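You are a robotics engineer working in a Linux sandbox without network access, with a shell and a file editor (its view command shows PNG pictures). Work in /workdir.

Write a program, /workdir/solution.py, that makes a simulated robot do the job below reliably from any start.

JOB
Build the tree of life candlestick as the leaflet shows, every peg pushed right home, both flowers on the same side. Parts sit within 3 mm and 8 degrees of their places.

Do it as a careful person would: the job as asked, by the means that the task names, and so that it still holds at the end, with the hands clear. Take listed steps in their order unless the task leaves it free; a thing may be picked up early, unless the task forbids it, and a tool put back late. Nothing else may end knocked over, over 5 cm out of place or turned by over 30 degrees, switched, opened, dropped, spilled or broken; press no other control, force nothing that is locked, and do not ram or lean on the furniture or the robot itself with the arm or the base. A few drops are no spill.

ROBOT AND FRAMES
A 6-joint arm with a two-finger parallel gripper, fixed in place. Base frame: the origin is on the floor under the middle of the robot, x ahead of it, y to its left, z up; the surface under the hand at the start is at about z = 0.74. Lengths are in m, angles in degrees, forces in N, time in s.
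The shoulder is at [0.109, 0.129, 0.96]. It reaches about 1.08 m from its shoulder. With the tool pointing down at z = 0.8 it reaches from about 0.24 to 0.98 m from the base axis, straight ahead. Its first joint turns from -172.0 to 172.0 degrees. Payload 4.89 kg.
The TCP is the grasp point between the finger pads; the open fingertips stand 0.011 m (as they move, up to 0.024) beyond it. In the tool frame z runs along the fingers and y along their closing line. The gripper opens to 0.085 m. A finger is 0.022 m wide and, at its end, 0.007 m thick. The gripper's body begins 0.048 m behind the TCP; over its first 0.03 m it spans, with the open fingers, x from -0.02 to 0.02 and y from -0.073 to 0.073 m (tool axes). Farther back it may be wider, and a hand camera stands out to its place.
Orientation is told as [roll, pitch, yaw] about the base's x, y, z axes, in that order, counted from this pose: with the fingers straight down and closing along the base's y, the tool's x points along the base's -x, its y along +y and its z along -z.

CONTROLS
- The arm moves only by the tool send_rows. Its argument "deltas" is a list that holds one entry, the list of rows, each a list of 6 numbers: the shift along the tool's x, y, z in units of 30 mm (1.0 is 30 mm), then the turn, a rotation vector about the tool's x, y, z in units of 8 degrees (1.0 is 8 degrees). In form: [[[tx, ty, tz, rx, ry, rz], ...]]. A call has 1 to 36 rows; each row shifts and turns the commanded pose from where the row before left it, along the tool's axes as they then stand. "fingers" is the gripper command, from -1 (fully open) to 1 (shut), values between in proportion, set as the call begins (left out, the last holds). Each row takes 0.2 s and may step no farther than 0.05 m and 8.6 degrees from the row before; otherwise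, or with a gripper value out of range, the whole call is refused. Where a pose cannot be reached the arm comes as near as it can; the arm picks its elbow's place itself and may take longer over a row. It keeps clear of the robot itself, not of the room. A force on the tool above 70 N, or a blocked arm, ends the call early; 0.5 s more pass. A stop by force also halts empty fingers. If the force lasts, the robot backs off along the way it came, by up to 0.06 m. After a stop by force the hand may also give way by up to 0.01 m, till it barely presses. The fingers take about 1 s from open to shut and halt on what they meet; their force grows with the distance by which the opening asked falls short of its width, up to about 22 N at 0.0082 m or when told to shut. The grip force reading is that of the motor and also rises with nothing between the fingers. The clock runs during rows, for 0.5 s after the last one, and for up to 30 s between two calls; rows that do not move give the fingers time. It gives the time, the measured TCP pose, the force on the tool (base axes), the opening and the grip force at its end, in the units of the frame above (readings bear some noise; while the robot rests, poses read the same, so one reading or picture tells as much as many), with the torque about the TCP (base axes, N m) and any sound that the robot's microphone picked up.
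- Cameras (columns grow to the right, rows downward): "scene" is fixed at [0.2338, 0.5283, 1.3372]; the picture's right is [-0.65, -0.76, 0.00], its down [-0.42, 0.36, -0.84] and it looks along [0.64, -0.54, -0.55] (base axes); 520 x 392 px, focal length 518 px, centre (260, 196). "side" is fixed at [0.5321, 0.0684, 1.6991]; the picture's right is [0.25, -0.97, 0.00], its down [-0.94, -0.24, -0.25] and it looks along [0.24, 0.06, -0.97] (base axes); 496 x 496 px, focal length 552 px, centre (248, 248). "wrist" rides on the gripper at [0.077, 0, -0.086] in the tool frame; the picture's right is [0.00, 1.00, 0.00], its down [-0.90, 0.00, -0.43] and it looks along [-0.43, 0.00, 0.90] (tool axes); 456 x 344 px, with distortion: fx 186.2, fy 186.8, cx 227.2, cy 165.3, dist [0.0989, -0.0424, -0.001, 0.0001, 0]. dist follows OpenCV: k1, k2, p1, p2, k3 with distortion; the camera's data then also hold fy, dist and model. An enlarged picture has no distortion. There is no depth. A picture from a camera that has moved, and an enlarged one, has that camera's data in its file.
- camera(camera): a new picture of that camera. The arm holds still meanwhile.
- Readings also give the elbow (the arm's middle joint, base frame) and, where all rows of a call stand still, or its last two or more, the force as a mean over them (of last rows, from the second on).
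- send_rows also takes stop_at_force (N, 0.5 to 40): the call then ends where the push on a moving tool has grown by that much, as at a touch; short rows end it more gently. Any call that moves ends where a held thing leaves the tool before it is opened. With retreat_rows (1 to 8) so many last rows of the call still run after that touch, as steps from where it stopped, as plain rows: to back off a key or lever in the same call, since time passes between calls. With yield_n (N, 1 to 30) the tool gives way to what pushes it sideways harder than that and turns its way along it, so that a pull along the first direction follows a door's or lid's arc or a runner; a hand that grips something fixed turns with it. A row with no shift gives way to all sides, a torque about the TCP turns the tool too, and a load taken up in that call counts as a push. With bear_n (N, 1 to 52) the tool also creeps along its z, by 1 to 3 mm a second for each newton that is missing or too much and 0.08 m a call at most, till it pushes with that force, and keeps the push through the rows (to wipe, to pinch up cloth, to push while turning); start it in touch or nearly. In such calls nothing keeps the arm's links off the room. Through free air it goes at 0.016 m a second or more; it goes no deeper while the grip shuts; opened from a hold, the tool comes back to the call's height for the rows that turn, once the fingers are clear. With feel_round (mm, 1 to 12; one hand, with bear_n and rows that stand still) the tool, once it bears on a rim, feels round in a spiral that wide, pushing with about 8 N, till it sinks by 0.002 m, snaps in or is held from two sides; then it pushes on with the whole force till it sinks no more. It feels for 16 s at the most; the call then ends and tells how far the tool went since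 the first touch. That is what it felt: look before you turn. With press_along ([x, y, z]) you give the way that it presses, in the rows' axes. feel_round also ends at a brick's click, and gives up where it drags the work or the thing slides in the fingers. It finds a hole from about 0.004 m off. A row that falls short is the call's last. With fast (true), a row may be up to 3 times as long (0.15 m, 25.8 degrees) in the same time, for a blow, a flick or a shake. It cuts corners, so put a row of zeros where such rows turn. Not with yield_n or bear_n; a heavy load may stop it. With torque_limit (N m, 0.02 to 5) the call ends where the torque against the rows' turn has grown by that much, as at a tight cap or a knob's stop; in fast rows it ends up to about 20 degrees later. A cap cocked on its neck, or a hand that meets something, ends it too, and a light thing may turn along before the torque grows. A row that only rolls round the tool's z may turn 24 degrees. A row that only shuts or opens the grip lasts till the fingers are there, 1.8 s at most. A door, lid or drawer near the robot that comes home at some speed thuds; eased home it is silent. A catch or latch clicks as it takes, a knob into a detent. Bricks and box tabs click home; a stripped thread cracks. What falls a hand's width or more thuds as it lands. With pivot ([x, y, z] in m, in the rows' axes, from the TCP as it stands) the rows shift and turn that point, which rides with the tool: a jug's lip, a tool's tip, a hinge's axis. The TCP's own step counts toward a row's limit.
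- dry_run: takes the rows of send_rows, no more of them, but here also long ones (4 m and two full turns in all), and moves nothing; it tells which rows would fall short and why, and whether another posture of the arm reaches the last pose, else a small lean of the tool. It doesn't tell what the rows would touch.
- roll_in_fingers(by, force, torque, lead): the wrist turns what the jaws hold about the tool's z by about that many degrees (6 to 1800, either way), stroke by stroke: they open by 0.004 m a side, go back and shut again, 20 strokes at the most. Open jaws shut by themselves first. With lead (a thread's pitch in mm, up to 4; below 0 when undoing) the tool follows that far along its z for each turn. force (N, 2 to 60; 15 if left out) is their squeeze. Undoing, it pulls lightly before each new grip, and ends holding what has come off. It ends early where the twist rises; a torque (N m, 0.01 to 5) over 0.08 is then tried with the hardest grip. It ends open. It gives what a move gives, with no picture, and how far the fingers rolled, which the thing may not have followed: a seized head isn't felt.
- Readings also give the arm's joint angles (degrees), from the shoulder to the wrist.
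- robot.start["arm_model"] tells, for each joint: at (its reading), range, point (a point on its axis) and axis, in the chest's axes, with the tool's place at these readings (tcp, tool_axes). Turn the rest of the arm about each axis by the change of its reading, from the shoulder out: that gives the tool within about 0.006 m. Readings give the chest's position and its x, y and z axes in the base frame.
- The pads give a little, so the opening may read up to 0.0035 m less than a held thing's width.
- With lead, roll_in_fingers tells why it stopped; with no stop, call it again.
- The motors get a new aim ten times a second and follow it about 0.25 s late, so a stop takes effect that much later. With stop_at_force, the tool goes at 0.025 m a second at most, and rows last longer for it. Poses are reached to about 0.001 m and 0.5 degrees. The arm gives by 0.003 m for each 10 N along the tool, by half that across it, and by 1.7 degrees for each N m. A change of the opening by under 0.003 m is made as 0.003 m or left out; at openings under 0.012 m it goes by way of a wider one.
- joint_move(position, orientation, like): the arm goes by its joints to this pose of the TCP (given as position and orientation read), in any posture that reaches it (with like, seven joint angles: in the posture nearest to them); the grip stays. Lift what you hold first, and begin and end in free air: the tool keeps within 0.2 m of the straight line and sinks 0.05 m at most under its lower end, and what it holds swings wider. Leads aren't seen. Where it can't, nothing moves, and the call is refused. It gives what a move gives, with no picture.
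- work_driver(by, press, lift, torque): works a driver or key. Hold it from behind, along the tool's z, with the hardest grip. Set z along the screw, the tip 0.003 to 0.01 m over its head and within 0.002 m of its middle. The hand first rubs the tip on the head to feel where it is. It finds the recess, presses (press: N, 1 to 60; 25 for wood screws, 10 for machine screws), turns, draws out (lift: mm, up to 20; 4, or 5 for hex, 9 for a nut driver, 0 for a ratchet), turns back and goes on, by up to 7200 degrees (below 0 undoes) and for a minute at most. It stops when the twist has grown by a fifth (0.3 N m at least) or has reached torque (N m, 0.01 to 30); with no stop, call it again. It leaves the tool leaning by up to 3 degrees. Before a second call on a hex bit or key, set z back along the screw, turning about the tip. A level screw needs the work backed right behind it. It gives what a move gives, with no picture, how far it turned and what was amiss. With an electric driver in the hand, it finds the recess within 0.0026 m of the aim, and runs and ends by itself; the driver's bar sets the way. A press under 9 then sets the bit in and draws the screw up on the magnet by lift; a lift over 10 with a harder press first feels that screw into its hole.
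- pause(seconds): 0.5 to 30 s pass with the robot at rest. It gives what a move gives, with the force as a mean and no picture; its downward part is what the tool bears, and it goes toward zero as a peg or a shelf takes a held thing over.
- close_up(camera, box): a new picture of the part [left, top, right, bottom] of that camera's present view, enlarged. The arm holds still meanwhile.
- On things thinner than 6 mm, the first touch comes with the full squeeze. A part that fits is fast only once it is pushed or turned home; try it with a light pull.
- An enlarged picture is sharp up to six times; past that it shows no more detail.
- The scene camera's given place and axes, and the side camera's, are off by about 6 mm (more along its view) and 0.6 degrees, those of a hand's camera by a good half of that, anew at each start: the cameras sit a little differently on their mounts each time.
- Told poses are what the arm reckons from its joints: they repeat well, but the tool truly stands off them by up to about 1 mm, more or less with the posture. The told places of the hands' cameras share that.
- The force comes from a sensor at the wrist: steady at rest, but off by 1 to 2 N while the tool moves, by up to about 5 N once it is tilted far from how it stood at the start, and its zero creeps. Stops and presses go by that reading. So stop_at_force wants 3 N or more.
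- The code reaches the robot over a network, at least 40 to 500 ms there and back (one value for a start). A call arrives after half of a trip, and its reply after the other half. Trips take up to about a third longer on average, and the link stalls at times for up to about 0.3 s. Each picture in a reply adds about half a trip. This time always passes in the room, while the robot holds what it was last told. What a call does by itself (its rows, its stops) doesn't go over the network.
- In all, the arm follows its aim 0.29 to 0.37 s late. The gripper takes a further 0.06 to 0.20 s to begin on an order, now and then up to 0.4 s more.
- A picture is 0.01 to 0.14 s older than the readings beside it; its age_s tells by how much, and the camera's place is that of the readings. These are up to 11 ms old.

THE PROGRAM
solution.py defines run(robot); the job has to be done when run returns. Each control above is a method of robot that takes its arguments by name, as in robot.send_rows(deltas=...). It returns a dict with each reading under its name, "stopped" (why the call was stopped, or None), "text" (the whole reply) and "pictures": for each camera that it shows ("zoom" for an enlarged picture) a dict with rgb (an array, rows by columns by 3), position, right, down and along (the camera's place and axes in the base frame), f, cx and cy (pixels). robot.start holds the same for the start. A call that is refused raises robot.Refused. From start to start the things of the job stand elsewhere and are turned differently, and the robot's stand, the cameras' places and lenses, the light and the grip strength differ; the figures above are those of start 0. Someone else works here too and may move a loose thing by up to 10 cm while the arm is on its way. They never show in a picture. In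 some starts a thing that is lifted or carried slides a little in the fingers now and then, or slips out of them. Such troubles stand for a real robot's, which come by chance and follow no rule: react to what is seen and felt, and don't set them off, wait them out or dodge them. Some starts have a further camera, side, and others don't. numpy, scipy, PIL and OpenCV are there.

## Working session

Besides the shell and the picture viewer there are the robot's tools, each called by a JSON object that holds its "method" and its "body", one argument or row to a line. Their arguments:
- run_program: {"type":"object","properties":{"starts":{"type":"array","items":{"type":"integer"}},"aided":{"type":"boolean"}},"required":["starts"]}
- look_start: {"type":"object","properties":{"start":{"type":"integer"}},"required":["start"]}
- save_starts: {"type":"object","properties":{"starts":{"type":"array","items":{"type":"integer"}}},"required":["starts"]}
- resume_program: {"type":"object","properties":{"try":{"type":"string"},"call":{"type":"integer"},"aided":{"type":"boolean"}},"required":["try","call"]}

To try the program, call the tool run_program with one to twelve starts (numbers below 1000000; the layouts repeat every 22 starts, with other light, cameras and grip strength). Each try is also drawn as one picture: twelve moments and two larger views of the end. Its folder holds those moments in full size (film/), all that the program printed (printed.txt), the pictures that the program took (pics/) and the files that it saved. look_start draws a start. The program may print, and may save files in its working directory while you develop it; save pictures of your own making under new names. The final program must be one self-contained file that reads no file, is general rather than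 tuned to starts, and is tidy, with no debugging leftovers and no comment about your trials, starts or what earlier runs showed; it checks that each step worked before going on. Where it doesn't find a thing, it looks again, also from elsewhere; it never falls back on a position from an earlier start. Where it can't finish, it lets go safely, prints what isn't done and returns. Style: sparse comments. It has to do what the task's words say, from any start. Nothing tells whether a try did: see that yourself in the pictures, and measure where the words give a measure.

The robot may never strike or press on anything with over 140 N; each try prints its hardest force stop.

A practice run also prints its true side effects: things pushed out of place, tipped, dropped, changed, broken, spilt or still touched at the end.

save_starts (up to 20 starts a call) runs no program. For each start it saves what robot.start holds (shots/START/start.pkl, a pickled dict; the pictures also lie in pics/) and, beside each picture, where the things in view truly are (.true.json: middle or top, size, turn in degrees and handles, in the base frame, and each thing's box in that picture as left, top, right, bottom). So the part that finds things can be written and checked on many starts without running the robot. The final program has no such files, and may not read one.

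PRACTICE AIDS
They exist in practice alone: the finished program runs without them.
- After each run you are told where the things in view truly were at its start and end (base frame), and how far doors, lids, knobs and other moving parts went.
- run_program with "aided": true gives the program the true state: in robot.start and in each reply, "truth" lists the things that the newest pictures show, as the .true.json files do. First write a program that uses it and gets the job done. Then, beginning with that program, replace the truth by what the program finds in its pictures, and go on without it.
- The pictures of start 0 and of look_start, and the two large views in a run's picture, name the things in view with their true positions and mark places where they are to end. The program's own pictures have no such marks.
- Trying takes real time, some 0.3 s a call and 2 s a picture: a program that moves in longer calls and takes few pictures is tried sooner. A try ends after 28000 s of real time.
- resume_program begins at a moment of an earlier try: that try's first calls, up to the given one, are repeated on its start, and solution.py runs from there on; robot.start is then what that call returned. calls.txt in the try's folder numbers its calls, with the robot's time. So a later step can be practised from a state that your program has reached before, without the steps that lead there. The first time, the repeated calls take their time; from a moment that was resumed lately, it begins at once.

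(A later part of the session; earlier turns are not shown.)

```bash
cd /workdir; for r in runs/027_*; do echo $r; grep -h "DROP \|^  locate\|^STOP\|^  grasp" $r/out.txt | cut -c1-110 | sed 's/^  grasp.*lean/      lean/; s/ open.*//' | head -${N:-16}; done; grep -h "^STOP" runs/02[3-6]*/out.txt | cut -c1-140
```

```text
runs/027_start45
  locate [710.7 -32.8 740.4] z[-0.1 -0. ] yaw 149.4 met 1.07
      lean 10
  locate [564.5 189.1 761.4] z[-0.  -0.2] yaw 69.3 met 1.07
      lean -20
   DROP bough [564.2 188.8 888.1] z[-0.3  0.2] yaw -110.7
  locate [564.7 189.1 761.5] z[-0.  -0.1] yaw 69.9 met 1.05
      lean -20
STOP t=229.6 [563.  183.1 839.3] aim-at [0. 0. 0.] F [-0.9  1.2  0.3] M [-0.15, -0.09, -0.06] w 0.0 13.7 stopp
  locate [565.4 188.  761.6] z[-0.  -0.1] yaw 70.6 met 1.04
      lean 20
   DROP bough [617.3 172.6 921. ] z[11.5 -0.2] yaw 43.7
  locate [707.7 179.9 751.5] z[-38.5  35.3] yaw -129.8 met 0.95
      lean 50
  locate [ 705.3 -154.1  739.8] z[0. 0.] yaw 54.2 met 0.94
      lean 40
   DROP flower [630.5 -75.3 859.6] z[-12.4  19.9] yaw 72.9
runs/027_start47
  locate [581.2 318.1 739.6] z[0. 0.] yaw 60.4 met 0.98
      lean 10
   DROP trunk [600.7 226.5 888.8] z[4.3 0.2] yaw 8.0
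  locate [643.1 238.1 775.6] z[-39.3 -41.6] yaw -67.2 met 0.95
      lean 70
   DROP trunk [552.2 195.4 869.5] z[ 44.3 -36.1] yaw 62.6
  locate [566.3 178.7 775.7] z[ 50.1 -27.9] yaw -127.8 met 1.00
      lean 30
   DROP trunk [565.7 178.8 820.3] z[ 50. -28.] yaw -75.8
  locate [567.6 174.5 775.6] z[ 51.2 -25.7] yaw -125.6 met 1.00
      lean 30
  locate [583.5 226.6 761.2] z[ 0. -0.] yaw 25.8 met 1.06
      lean -0
   DROP bough [584.2 226.1 791.6] z[ 0.2 -0.1] yaw 25.8
  locate [583.5 226.7 760.7] z[0. 0.] yaw 39.3 met 1.06
      lean -20
runs/027_start50
  locate [500.4 -23.9 740.1] z[ 0.  -0.1] yaw -164.2 met 1.01
      lean 10
  locate [671.8 143.5 761.2] z[-0.1 -0. ] yaw 33.0 met 1.05
      lean -20
  locate [ 807.7 -165.9  748.4] z[ 0.  -0.1] yaw 135.4 met 1.07
      lean 40
  locate [ 720.9 -260.8  739.4] z[-0.  0.] yaw 33.3 met 1.07
      lean 40
  locate [738.5 117.5 761.4] z[-0. -0.] yaw 33.0 met 1.01
      lean 10
   DROP wreath [745.6  93.4 883.9] z[3.1 2.1] yaw -165.1
  locate [749.8 145.6 784.1] z[17.2 49.7] yaw 154.0 met 0.93
      lean 100
   DROP wreath [693.3 209.6 844.1] z[47.6 18.8] yaw 112.7
  locate [648.3 213.4 751.5] z[-9.9 56.4] yaw -170.1 met 0.93
      lean 40
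runs/027_start52
  locate [ 787.4 -132.7  740.1] z[-0.2 -0. ] yaw 58.9 met 1.01
      lean 10
   DROP trunk [860.8   7.2 802.9] z[ 0.  -0.1] yaw -4.2
  locate [860.8 -59.2 748.7] z[-47.5  32. ] yaw -124.0 met 1.00
      lean 70
  locate [614.   87.1 761.8] z[-0.1 -0.1] yaw 40.3 met 1.04
      lean 20
   DROP bough [613.1  86.  912.4] z[ 0.4 -0.4] yaw 40.1
  locate [547.5 161.6 768.7] z[ 34.6 -38.2] yaw 42.3 met 0.96
      lean -110
  locate True met 0.00
runs/027_start53
  locate [846.4 219.8 739.6] z[0.1 0.1] yaw 179.5 met 1.07
      lean 10
  locate [843.6 220.3 739.1] z[0.1 0. ] yaw 0.2 met 1.02
      lean 10
   DROP trunk [690.3 120.  796. ] z[-0.2  0.2] yaw -89.3
  locate [633.3 104.3 748.8] z[ 42.5 -38.4] yaw 48.0 met 1.00
      lean 40
   DROP trunk [691.1 115.1 834.8] z[ 40.7 -21.3] yaw 68.7
  locate [764.   -5.1 748.3] z[37.7 43.1] yaw 138.8 met 0.97
      lean 70
  locate [626.2 319.4 760.9] z[ 0.  -0.1] yaw 68.2 met 1.04
      lean -20
   DROP bough [624.3 312.3 841.9] z[-0.1 -0. ] yaw -111.9
  locate [598.7 329.7 750.3] z[-51.2  25.8] yaw -116.7 met 0.94
      lean 40
   DROP bough [600.5 325.7 854.8] z[-49.8  28.3] yaw -119.6
STOP t=187.3 [635.  275.7 832.8] aim-at [0. 0. 0.] F [ 0.4 -1.4 -0.2] M [0.18, 0.07, 0.02] w 0.0 29.5 stopped in row 6: the held thing left 
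STOP t=94.3 [746.3 153.2 888.7] aim-at [0. 0. 0.] F [0.3 0.6 0.1] M [-0.1, 0.08, 0.0] w 0.0 17.6 stopped in row 6: the held thing left the t
```

View /workdir/runs/027_start52/film.png

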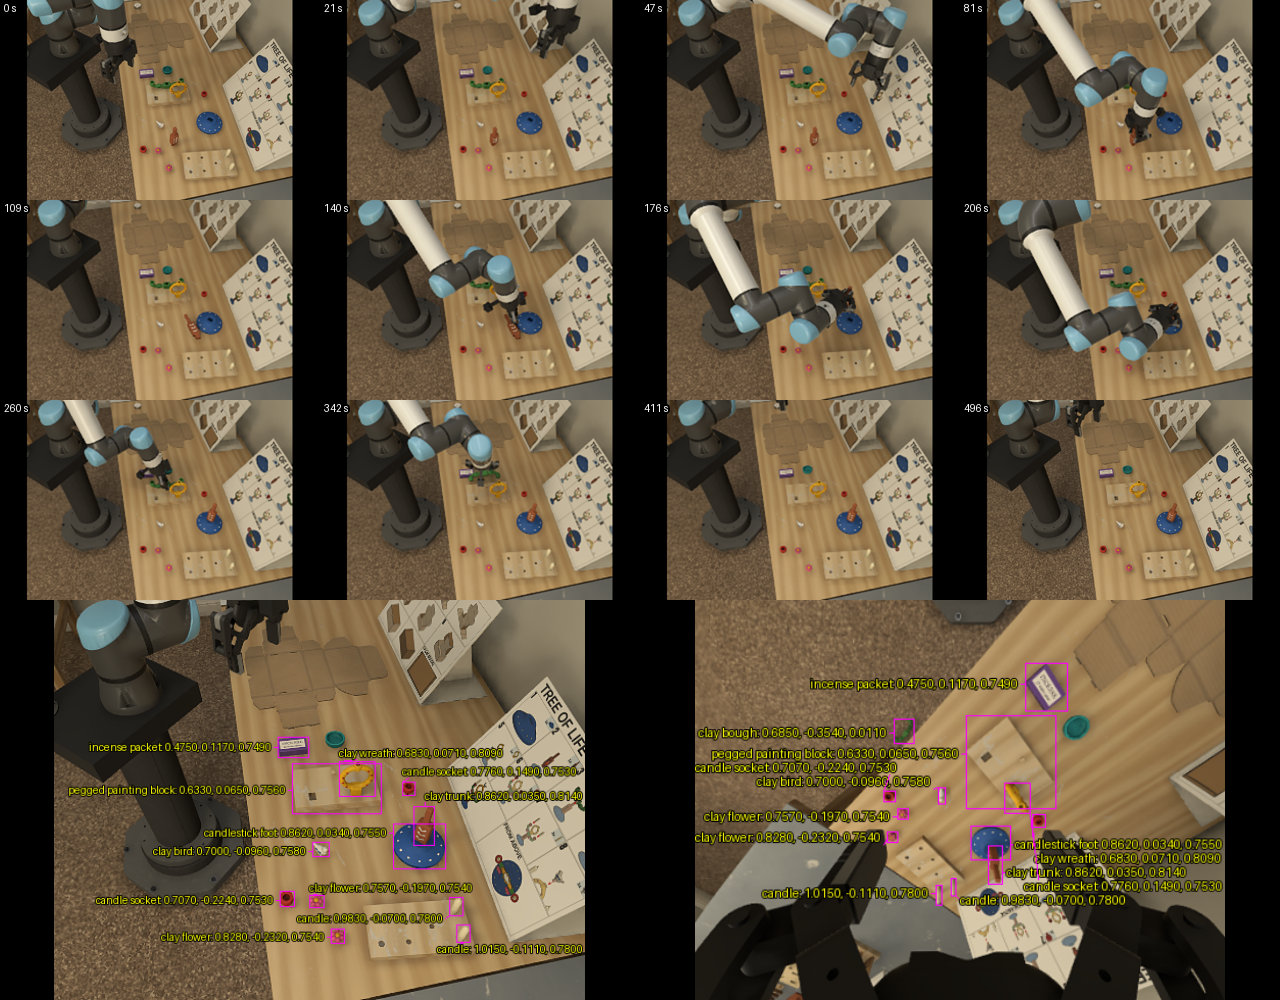

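```bash
cd /workdir && ls runs | tail -8 && cat runs/027_start52/out.txt | head -120
```

```text
026_start61
026_start62
026_start63
027_start45
027_start47
027_start50
027_start52
027_start53
cal [-2.3349  0.6184  0.9533] [ 0.2571 -0.0758 -0.0529] [862.   33.5 740.8] z[0. 0.] yaw -4.0 0.1125158937842063 [12, 12, 7, 12, 9, 12]
survey ['bough [614.   87.9 760.8] z[-0.1 -0. ] yaw 40.3', 'wreath [683.4  70.8 761. ] z[ 0.  -0.1] yaw 40.3', 'trunk [ 787.2 -132.   739.2] z[ 0.  -0.2] yaw 59.3', 'socket [776.6 148.9 740. ] z[-0.  0.] yaw -3.8', 'socket [ 706.7 -224.3  739.2] z[ 0.  -0.1] yaw -3.5', 'flower [ 828.  -232.7  738.1] z[-0. -0.] yaw 7.8', 'flower [ 757.2 -197.5  737.9] z[-0.  0.] yaw 25.8', 'candle [1015.1 -112.1  749. ] z[0.  0.1] yaw 10.6', 'candle [984.2 -71.2 748.6] z[0.1 0. ] yaw 33.4', 'bird [701.7 -96.8 739.1] z[-0.   0.1] yaw 178.6']
== trunk 50.0
  locate [ 787.4 -132.7  740.1] z[-0.2 -0. ] yaw 58.9 met 1.01
  grasp [-2.5  0.  81.1] z[9.9 0. ] yaw 180.0 lean 10 open 38 tool [ 788.4 -130.6  821.2] z[-5.  -8.5] yaw 58.9
   near met 0.99 0.99 [-0.2914  0.3056 -0.0884] tool off [  0.582    0.2556 -70.0277]
   near met 0.99 0.99 [-0.2326  0.2563  0.0192] tool off [ -0.9249   0.9215 -30.212 ]
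   near met 1.00 0.99 [-0.1564  0.2405  0.07  ] tool off [-0.2428 -0.2431 -0.1271]
   grip t=84.8 [ 788.6 -129.6  821.5] aim-at [-0.8 -0.1 -0.8] F [ 0.1  0.  -0.3] M [-0.03, 0.04, 0.04] w 0.0201 35.1  
   held [-0.  -0.2  0.1] z[ 0.1 -0. ] yaw 0.2
   DROP trunk [860.8   7.2 802.9] z[ 0.  -0.1] yaw -4.2
Looking again: the trunk is DROPPED.
  check [862.2  33.9 739.5] z[0. 0.] yaw -3.8 
survey ['bough [614.   87.3 760.4] z[-0.  0.] yaw 40.2', 'wreath [683.3  70.4 760.7] z[ 0.1 -0.1] yaw 40.9', 'trunk [860.8 -60.3 748.5] z[-47.3  32.3] yaw -124.3', 'socket [ 706.5 -224.6  739.4] z[0. 0.] yaw 1.4', 'socket [776.5 148.7 740.7] z[0. 0.] yaw -2.2', 'flower [ 757.1 -197.6  738.2] z[-0. -0.] yaw 25.7', 'flower [ 827.9 -233.   738.5] z[-0. -0.] yaw 8.0', 'candle [1014.5 -112.3  749.1] z[0.  0.2] yaw 33.8', 'candle [966.3 -68.  754.7] z[16.4 -2.9] yaw 30.9', 'bird [701.4 -97.  738.8] z[ 0.1 -0. ] yaw 179.0']
== trunk 121.9
  locate [860.8 -59.2 748.7] z[-47.5  32. ] yaw -124.0 met 1.00
  grasp [  0.   19.1 101.6] z[  0.  -53.8] yaw 90.0 lean 70 open 30 tool [776.4  -2.7 768.4] z[ 16.4 -10.2] yaw -34.2
   near met 0.99 0.99 [-0.5    -0.2768  1.1194] tool off [  0.7005   0.1251 -71.1768]
   near met 0.99 0.99 [-0.6847 -0.3115  1.5351] tool off [  0.2185  -0.2406 -29.3535]
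   near met 1.00 1.00 [-0.7403 -0.3063  1.6914] tool off [ 0.4693 -0.2308 -0.7211]
   grip t=163.3 [775.6  -2.9 768.5] aim-at [ 0.4  0.  -1.5] F [ 0.9 -0.  -0.6] M [-0.02, 0.06, -0.05] w 0.0121 34.3  
   held [0.2 0.1 0.2] z[-0.4 -0.2] yaw 0.1
   track [200 0.49 0.52] [-0.2  0.5  0.5] met 1.00 [ 0.  -0.1  0. ] [ 0.   0.  -0.1] tip [88.98  0.55 52.33]
   parent met 0.94 [-0.6 -0.4  0.8] z[-0. -0.] yaw 0.0
   track [200 0.60 0.60] [0. 0. 0.] met 0.99 [-0.1 -0.1  0. ] [-0.  -0.1 -0.1] tip [88.86  0.6  52.47]
   track [200 0.59 0.59] [ 0.  -0.2 -0.2] met 0.97 [-0.1 -0.1  0. ] [-0.  -0.1 -0.1] tip [88.84  0.6  52.51]
   track [200 0.56 0.56] [0. 0. 0.] met 0.95 [-0.  -0.1  0. ] [-0.  -0.1 -0.1] tip [88.88  0.6  52.46]
   miss [ 0.4 -0.5 -0.4] z[-0.3  0.3] yaw -0.2
   track [200 0.54 0.54] [0. 0. 0.] met 0.95 [-0.  -0.1  0. ] [-0.  -0.1 -0. ] tip [88.88  0.59 52.45]
   miss [-0.3  0.2 -0.3] z[ 0.  -0.2] yaw -0.2
   track [200 0.61 0.61] [0. 0. 0.] met 0.95 [-0.  -0.1  0. ] [-0.  -0.1 -0.1] tip [88.88  0.59 52.44]
   miss [-0.3  0.2 -0.3] z[ 0.  -0.2] yaw -0.2
     19.0 [0. 0. 0.] [-0.2  0.2]
     18.0 [-0.  -0.1 -0.1] [-0.1  0.5]
     18.0 [-0.  -0.1 -0.1] [-0.1  0.5]
     17.0 [-0.1 -0.5  0.9] [0.1 0.2]
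     15.9 [-0.2 -1.   2. ] [ 0.1 -0.7]
     14.5 [-0.  -0.7 -0. ] [-0.1 -0.4]
     13.2 [ 0.1 -0.5  0. ] [-0.1 -0.3]
     13.2 [ 0.2 -0.5 -0.1] [-0.1 -0.3]
     12.0 [ 0.3 -0.4 -0.3] [ 0.2 -0.4]
     7.8 [0.5 0.3 0. ] [-0.1 -0.3]
     3.8 [ 0.4 -0.  -0.1] [ 0.1 -0.3]
     1.4 [0.2 0.1 0.2] [ 0.1 -0.5]
     0.5 [0.2 0.  1. ] [ 0.1 -0.1]
     0.5 [0.  0.  3.6] [ 0.1 -0.2]
     0.5 [0.1 0.  3.9] [ 0.1 -0.2]
     0.4 [-0.5  0.3  6.5] [ 0.2 -0.2]
  foot 0.87 [0.81 0.74 0.68 0.62 0.65 0.7  0.74 0.68 0.65 0.61 0.68 0.74]
  check [861.6  33.9 740.8] z[0. 0.] yaw -3.9 
     trunk 1.00 [ 0.4  0.1 -0.3] 0.7 yaw 0.5
== bough 236.9
  locate [614.   87.1 761.8] z[-0.1 -0.1] yaw 40.3 met 1.04
  grasp [-6.2  0.  31.2] z[19.6  0. ] yaw 180.0 lean 20 open 40 tool [609.2  83.  792.9] z[15.1 12.8] yaw -139.7
   near met 1.00 1.00 [-0.0829 -0.0159 -0.1783] tool off [  0.3724  -0.4192 -70.8667]
   near met 1.00 1.00 [-0.1641 -0.0704 -0.1006] tool off [  0.8466  -0.3961 -30.3991]
   near met 1.00 1.00 [-0.2501 -0.1078 -0.0105] tool off [-0.4534 -0.0059 -0.8927]
   grip t=264.0 [609.  83. 792.] aim-at [ 0.6  1.5 -0.9] F [-0.4 -0.7 -0.3] M [0.15, -0.1, -0.04] w 0.022 34.8  
   held [-0.  -0.1 -0.1] z[-0.  -0.5] yaw -0.1
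   DROP bough [613.1  86.  912.4] z[ 0.4 -0.4] yaw 40.1
Looking again: the bough is DROPPED.
  foot 0.91 [0.84 0.75 0.68 0.64 0.67 0.71 0.71 0.68 0.66 0.64 0.72 0.76]
  check [862.2  34.1 740.1] z[0. 0.] yaw -3.9 
     trunk 0.88 [ 0.7  0.  -0.3] 0.4 yaw -0.4
survey ['bough [548.4 161.9 769.6] z[ 33.8 -37.2] yaw 42.2', 'wreath [683.3  70.6 761.2] z[ 0. -0.] yaw 40.2', 'socket [776.5 148.7 740.1] z[0. 0.] yaw -2.2', 'socket [ 706.6 -224.2  739.5] z[ 0.1 -0. ] yaw 3.1', 'flower [ 828.  -232.7  738.3] z[-0. -0.] yaw 7.9', 'flower [ 757.2 -197.4  738.1] z[-0. -0.] yaw 25.7', 'candle [1016.5 -111.8  748.4] z[ 0.4 -1.3] yaw -6.4', 'candle [984.6 -71.1 748.8] z[-0.  -0.2] yaw -5.6', 'bird [701.5 -96.8 739.2] z[-0.  0.] yaw 178.8']
  foot 0.89 [0.83 0.77 0.71 0.65 0.68 0.72 0.75 0.72 0.7  0.66 0.72 0.76]
  check [862.   34.1 740.3] z[0. 0.] yaw -3.9 
     trunk 1.00 [ 0.4  0.1 -0. ] 0.5 yaw 0.5
== bough 314.6
  locate [547.5 161.6 768.7] z[ 34.6 -38.2] yaw 42.3 met 0.96
  grasp [ 66.  -18.9  34.5] z[ 0.  53.8] yaw -90.0 lean -110 open 40 tool [525.1  88.1 770.7] z[-4.   4.3] yaw -47.7
   near met 0.92 0.92 [ 0.4132 -0.0688 -0.0177] tool off [  0.5519   1.2762 -71.7814]
   near met 0.94 0.92 [ 0.3806 -0.1583  0.2557] tool off [  0.3248   0.2686 -30.1614]
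   near met 0.93 0.94 [ 0.3083 -0.1354  0.2581] tool off [-0.6181  0.2275  0.3611]
   grip t=355.3 [525.1  88.3 770.7] aim-at [ 0.7  1.6 -1.5] F [-0.1 -0.4  0.7] M [0.01, -0.02, 0.02] w 0.0229 35.2  
   held [-0.1 -0.1 -0.1] z[ 0.9 -0. ] yaw 0.6
   track [200 0.25 0.27] [ 0.   2.5 -0.8] met 0.43 loose 0.51 [-0.   0.2 -0. ] [0.2 0.  0.1] tip [-39.08 -65.94   5.4 ]
     6.3 [0. 0. 0.] [-0.   0.5]
     5.2 [-0.2 -0.1  0.1] [-0.2  0.2]
     5.2 [-0.2 -0.   0.1] [-0.2  0.2]
     3.8 [ 0.2 -0.  -0.4] [-0.2  0.4]
     2.7 [ 0.   0.1 -0.3] [-0.   0.3]
     1.4 [ 0.2  0.2 -0.3] [-0.   0.3]
     0.3 [ 0.1  0.3 -0.3] [-0.1  0.2]
     0.3 [ 0.1  0.4 -0.3] [-0.1  0.2]
     -0.8 [ 0.1  0.5 -0.1] [0.1 0.2]
     -2.1 [-0.   0.4 -0.3] [0.2 0.2]
  locate True met 0.00
Looking again: the bough is not where it was.
  foot 0.89 [0.83 0.75 0.68 0.64 0.67 0.69 0.73 0.68 0.64 0.65 0.71 0.76]
  check [862.3  34.  739.6] z[0. 0.] yaw -3.8 
     trunk 0.86 [ 0.4 -0.   0.6] 1.2 yaw -1.1
survey ['wreath [683.3  70.4 761. ] z[ 0.1 -0.1] yaw 40.5', 'socket [776.6 148.8 740.6] z[-0.  0.] yaw 1.9', 'socket [ 706.7 -224.4  739.1] z[0. 0.] yaw -2.3', 'flower [ 828.2 -232.8  738.1] z[-0.  -0.1] yaw 8.1', 'flower [ 757.3 -197.4  737.8] z[-0. -0.] yaw 25.3', 'candle [982.9 -70.9 749.2] z[ 0. -0.] yaw 4.0', 'candle [1007.3 -110.5  750.1] z[ 8.4 -1.3] yaw -9.8', 'bird [701.6 -96.9 739.2] z[-0.  -0.1] yaw 179.1']
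  foot 0.88 [0.83 0.78 0.71 0.66 0.69 0.72 0.75 0.72 0.69 0.66 0.71 0.76]
  check [862.2  34.1 739.9] z[0. 0.] yaw -4.0 
     trunk 1.00 [0.2 0.1 0.1] 0.7 yaw 0.7
== bough 448.4
Looking again: no bough is found.
  foot 0.89 [0.83 0.73 0.66 0.64 0.68 0.71 0.7  0.66 0.63 0.63 0.72 0.77]
  check [862.3  34.2 739.4] z[0. 0.] yaw -3.8 
     trunk 0.87 [ 0.6 -0.  -0.1] 0.4 yaw -0.3
survey ['wreath [683.3  70.7 761. ] z[ 0. -0.] yaw 40.2', 'socket [776.5 148.9 739.8] z[0. 0.] yaw -0.1', 'socket [ 706.5 -224.4  739.5] z[ 0. -0.] yaw 0.5', 'flower [ 828.  -232.9  737.8] z[-0. -0.] yaw 7.9', 'flower [ 757.1 -197.5  737.8] z[-0. -0.] yaw 25.6', 'candle [986.4 -69.8 748. ] z[-2.2 -1.9] yaw -18.5', 'candle [1015.2 -112.1  748.8] z[-0. -0.] yaw -16.0', 'bird [701.6 -96.9 738.8] z[-0.  0.] yaw 179.0']
  foot 0.86 [0.83 0.77 0.7  0.66 0.68 0.72 0.74 0.72 0.68 0.66 0.72 0.76]
  check [862.2  34.1 739.9] z[0. 0.] yaw -4.0 
     trunk 1.00 [-0.   0.1  0.3] 1.0 yaw 1.0
== bough 489.1
Looking again: no bough is found.
LEFT ['bough', 'left flower', 'right flower', 'wreath', 'left socket', 'right socket', 'left candle', 'right candle', 'bird']
```

```bash
cd /workdir && wc -l src/*.py && cat src/h_table.py
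```

```text
  251 src/a_kin.py
  173 src/b_arm.py
  132 src/c_shape.py
  324 src/d_fit.py
  255 src/e_find.py
  110 src/f_plan.py
   42 src/g_steps.py
  246 src/h_table.py
  380 src/i_job.py
    8 src/z_run.py
 1921 total


# ---------------------------------------------------------------- what is on the table

# Tool places, yaws and leans for looking over the table; the second set is for looking again.
SURVEYS = [[((0.57, 0.27, 1.16), -22, 5), ((0.60, -0.04, 1.16), 8, 3), ((0.76, -0.19, 1.13), 18, 6), ((0.85, 0.08, 1.11), -12, 4)],
           [((0.50, 0.10, 1.14), 25, 4), ((0.66, 0.30, 1.14), -45, 4), ((0.84, -0.06, 1.12), -15, 4), ((0.66, -0.26, 1.12), 40, 4)]]
DOT_VIEWS = [(0, 0, (0, 0, 0)), (0, 0, (0, -0.13, 0)), (20, 30, (0, 0, 0)), (90, 0, (-0.02, 0, 0)),
             (-90, 20, (0, 0, 0)), (-150, 0, (-0.05, 0, 0))]


class Part:
    def __init__(self, kind, T):
        self.kind, self.T = kind, T

    @property
    def middle(self):
        return apply(self.T, self.kind.middle)

    @property
    def corners(self):
        return apply(self.T, self.kind.corners)


class Table:
    """What is known of the things on the table, and the moves and looks among them."""

    def __init__(self, robot):
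        self.arm = Arm(robot)
        self.leaflet, self.drilled, self.pegged, self.clutter = None, None, None, []
        self.loose, self.tree, self.doubted = [], {}, []
        self.overview, self.surveys = [], 0

    def boxes(self, *skip):
        out = self.clutter + ([] if self.leaflet is None else leaflet_boxes(self.leaflet))
        for T, width in ((self.drilled, 0.1), (self.pegged, 0.11)):
            if T is not None:
                height = (T[2, 3] - TABLE) / 2
                out.append(Box(shifted(T, -height * EZ), (0.096, width / 2 + 0.001, height)))
        parts = self.loose + list(self.tree.values())
        return out + [box for part in parts if part not in skip for box in part.kind.boxes(part.T)]

    def balls(self):
        hand = hand_balls(self.arm.opening)
        return hand if self.arm.load is None else np.vstack([hand, self.arm.load[0].balls(self.arm.load[1])])

    def way_to(self, T):
        for margin in (0.035, 0.015, 0.006):
            legs = find_path(self.arm.aim, T, self.balls(), self.boxes(), margin)
            if legs is not None:
                return legs
        return None

    def go(self, T):
        legs = self.way_to(T)
        if legs is None:
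            raise Trouble('there is no free way')
        if not self.arm.travel(legs, 0.04 if self.arm.load is None else 0.025):
            raise Trouble('the arm was stopped on its way')

    def get_clear(self):
        """Draws the hand out of a tight place by the roomiest straight way."""
        aim = self.arm.aim
        ways = [between(aim, shifted(aim, 0.12 * unit(way)), 12) for way in (-aim[:3, 2], *lattice(*[(-0.8, 0, 0.8)] * 2, [1]).reshape(-1, 3))]
        self.arm.follow(max(ways, key=lambda way: clearance(way, self.balls(), self.boxes()).sum() + min(0, joints_for(way)[1].min())),
                        stop_at_force=8)

    def views_of(self, parts, distance, leans, count=2, margin=0.008):
        """Enlarged pictures of the parts from different sides."""
        targets = [(apply(part.T, part.kind.inner[:30]), self.boxes(part)) for part in parts]
        corners = np.vstack([part.corners + margin * way for part in parts for way in (EX, -EX, EY, -EY, EZ)])
        views = []
        for T in viewpoints(targets, distance, leans, self.arm.aim, self.balls(), self.boxes(), count + 2):
            if len(views) < count and self.way_to(T) is not None:
                self.go(T)
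                views.append(self.arm.close_up(corners, 0.06))
        if not views:
            raise Trouble('there is no place to look from')
        return views

    def look_over(self):
        views = []
        for at, yaw, lean in SURVEYS[self.surveys % 2]:
            T = pose(turn(EZ, yaw) @ turn(EY, -lean) @ DOWN, at)
            if self.way_to(T) is None:
                self.get_clear()
            self.go(T)
            views.append(self.arm.panorama())
            keep(views[-1], 'pan')  #DEV
        self.surveys += 1
        self.overview = views
        if self.leaflet is None:
            balance_white(views)
            self.leaflet = find_leaflet(views)
        if self.leaflet is None:
            raise Trouble('the leaflet is not found')

    def calibrate(self):
        """Finds the foot, and from its dots how the camera sits on the hand."""
        places = candidates(FOOT, self.overview, self.leaflet)
        if not len(places):
            raise Trouble('the foot is not found')
        foot, first, sights = upright(*places[0]), None, []
        anything = [Box(pose(at=(0.7, 0, TABLE)), (0.6, 0.6, 0.125))]
        for yaw, lean, off in DOT_VIEWS:
            T = looking_at(foot[:3, 3] + off, yaw, lean, 0.27)
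            legs = find_path(self.arm.aim, T, self.balls(), self.boxes() + anything)
            if legs is None or not self.arm.travel(legs):
                continue
            view = self.arm.close_up(apply(foot, FOOT.corners), 0.05)
            keep(view, 'dots')  #DEV
            seen = foot_in(view, foot, [])
            if seen is not None:
                if first is None:
                    first = foot = seen
                seen = seen @ upright(0, 0, 0, 30 * round((yaw_of(first) - yaw_of(seen)) / 30))
                sights.append((view, *match_dots(view, seen, 0.003)))
        if len(sights) < 4:
            raise Trouble('the dots on the foot are not seen')
        error, foot, miss = mount_from_dots(sights, upright(*foot[:2, 3], TABLE, yaw_of(foot)))
        print('cal', error[:3, 3] * 1e3, np.degrees(rotvec(error[:3, :3])), show(foot), miss, [len(x[1]) for x in sights])  #DEV
        if miss > 0.45:
            raise Trouble('the foot has moved while it was measured')
        self.arm.mount_error = error
        for view in self.overview:
            view.camera = view.told @ error
        self.leaflet = find_leaflet(self.overview)
        self.tree['foot'] = Part(FOOT, self.facing_us(foot))

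    def facing_us(self, foot):
        """Of the foot's two poses, the one whose flower side, -y, is the easier to reach."""
        away = unit((foot[:3, 3] - SHOULDER) * [1, 1, 0]) + 0.4 * self.leaflet[:3, 1]
        return foot if foot[:3, 1] @ away > 0 else foot @ upright(0, 0, 0, 180)

    def seats(self, foot):
        """Where the built parts belong for a pose of the foot."""
        poses = {'foot': foot}
        for step in STEPS:
            if step.name in self.tree:
                poses[step.name] = poses[step.parent] @ step.seat
        return poses

    def levelled(self, name, T):
        """A built part's pose set upright and to the height of its seat."""
        return upright(*T[:2, 3], self.seats(self.tree['foot'].T)[name][2, 3] if name != 'foot' else TABLE, yaw_of(T))

    def fit_foot(self, views, places):
        """Finds the foot where it was or at other places, and its yaw from its dots and what stands on it."""
        foot = self.tree['foot']
        for near in [foot.T[:3, 3], *places]:
            T, met = fit(FOOT, pose(foot.T[:3, :3], near), views, spread((30, 30, 0.5), 0.02),
                         self.boxes(*self.tree.values()), (15, 10, 6, 3, 1.5, 1, 0.8))
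            if met > 0.45:
                break
        else:
            raise Trouble('the foot is not where it was')
        T = foot_yaw(upright(*T[:3, 3], yaw_of(T)), views)
        if len(self.tree) > 1:
            def colour_met(F):
                return sum(likeness(views, apply(seat, self.tree[name].kind.inner), self.tree[name].kind.tint)[0].mean()
                           for name, seat in self.seats(F).items() if name != 'foot') - gap(F, foot.T)[1] / 1500
            print('  foot', f'{met:.2f}', np.array([colour_met(T @ upright(0, 0, 0, 30 * k)) for k in range(12)]).round(2))  #DEV
            T = max((T @ upright(0, 0, 0, 30 * k) for k in range(12)), key=colour_met)
        elif gap(T, foot.T)[0] > 0.003:
            foot.T = T
            T = foot_in(self.views_of([foot], 0.27, (0,), 1)[0], T, [])
            if T is None:
                del self.tree['foot']
                raise Trouble('the hole in the foot is not seen')
            T = self.facing_us(T)
        for name, seat in self.seats(T).items():
            self.tree[name].T = seat

    def fit_tree(self, views, places=()):
        """Fits the built parts to the views from the foot up; gives the names of those that are not home."""
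        self.fit_foot(views, places)
        astray = []
        note = []  #DEV
        for step in STEPS:
            if step.name not in self.tree:
                continue
            part, parent = self.tree[step.name], self.tree[step.parent]
            seat = parent.T @ step.seat
            tilts = 3, 3, 3 if step.kind.fold == 2 else 12
            fits = [fit(step.kind, seat @ upright(0, 0, 0, yaw), views, spread(2.5, tilts, seat[:3, :3]), self.boxes(part),
                        (5, 3.5, 2, 1.3, 1, 0.8)) for yaw in {FLOWER: (0, 20, 40), BOUGH: (0, 5, -5)}.get(step.kind, (0,))]
            T, met = max(fits, key=lambda result: result[1])
            if step.kind.pale:
                home = fit(step.kind, seat, views, spread((0.5, 0.5, 1), (1, 1, 8), seat[:3, :3]), self.boxes(part), (2, 1.3, 1, 0.8))
                T, met = home if home[1] > max(met - 0.12, 0.4) else (T, met)
            part.T = T if met > 0.4 else seat
            off, askew = misfit(step, parent.T, T)
            note.append(f'{step.name} {met:.2f} {((apply(inv(seat), part.middle) - step.kind.middle) * 1e3).round(1)} {askew:.1f} yaw {yaw_of(inv(seat) @ T):.1f}')  #DEV
            if met < 0.4 or off > 0.0026 or askew > 7.5 or step.parent in astray:
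                astray.append(step.name)
        print('  check', show(self.tree['foot'].T), '\n     '.join([''] + note))  #DEV
        return astray

    def look_at_tree(self, distance=0.27, leans=(22, 40)):
        views = self.views_of(list(self.tree.values()), distance, leans)
        astray = self.fit_tree(views)
        for v in views: keep(v, 'tree', tree={k: p.T for k, p in self.tree.items()})  #DEV
        return astray

    def left_to_do(self):
        return [step for step in STEPS if step.name not in self.tree]

    def survey(self):
        """Looks over the whole table and finds all things anew."""
        self.look_over()
        views = self.overview
        if 'foot' not in self.tree:
            self.calibrate()
        else:
            self.fit_tree(views, candidates(FOOT, views, self.leaflet)[:2])
        self.clutter = find_clutter(views, self.leaflet)
        drilled = find_drilled_block(views)
        self.drilled = self.drilled if drilled is None else drilled
        before, self.loose = self.loose, []
        for kind in (BOUGH, WREATH, TRUNK, SOCKET, FLOWER, CANDLE, BIRD):
            built = [part for part in self.tree.values() if part.kind is kind]
            count = sum(step.kind is kind for step in STEPS) - len(built) - (self.arm.load is not None and self.arm.load[0] is kind)
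            expected = [part.T for part in before if part.kind is kind]
            expected += [self.tree[step.parent].T @ step.seat for step in self.left_to_do()[:1] if step.kind is kind]
            if kind is CANDLE and self.drilled is not None:
                expected += [self.drilled @ pose(at=hole - 0.009 * EZ) for hole in CANDLE_HOLES]
            if count:
                found = find(kind, count, views, self.leaflet, self.boxes(), expected, [part.middle for part in built],
                             [part.middle for part in self.doubted if part.kind is kind])
                self.loose += [Part(kind, T) for T in found]
            if kind is WREATH:
                self.place_pegged_block(before)
        print('survey', [f'{p.kind.name} {show(p.T)}' for p in self.loose])  #DEV

    def place_pegged_block(self, before):
        """The pegged block lies under the bough and the wreath as long as they stand on it."""
        def standing(parts, kind):
            return [part.T for part in parts if part.kind is kind and part.T[2, 2] > 0.99 and abs(part.T[2, 3] - PEGGED_TOP) < 0.004]

        bough, wreath, earlier = standing(self.loose, BOUGH), standing(self.loose, WREATH), standing(before, WREATH)
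        if bough and wreath:
            T = upright(*bough[0][:2, 3], PEGGED_TOP, yaw_of(bough[0]) + 180 * (apply(inv(bough[0]), wreath[0][:3, 3])[1] > 0))
            self.pegged = T @ pose(at=(0.004, -0.028, 0))
        elif wreath and earlier and self.pegged is not None and gap(wreath[0], earlier[0])[0] > 0.005:
            now = min(wreath[0] @ WREATH.turns, key=lambda T: gap(T, earlier[0])[1])
            self.pegged = now @ inv(earlier[0]) @ self.pegged
```

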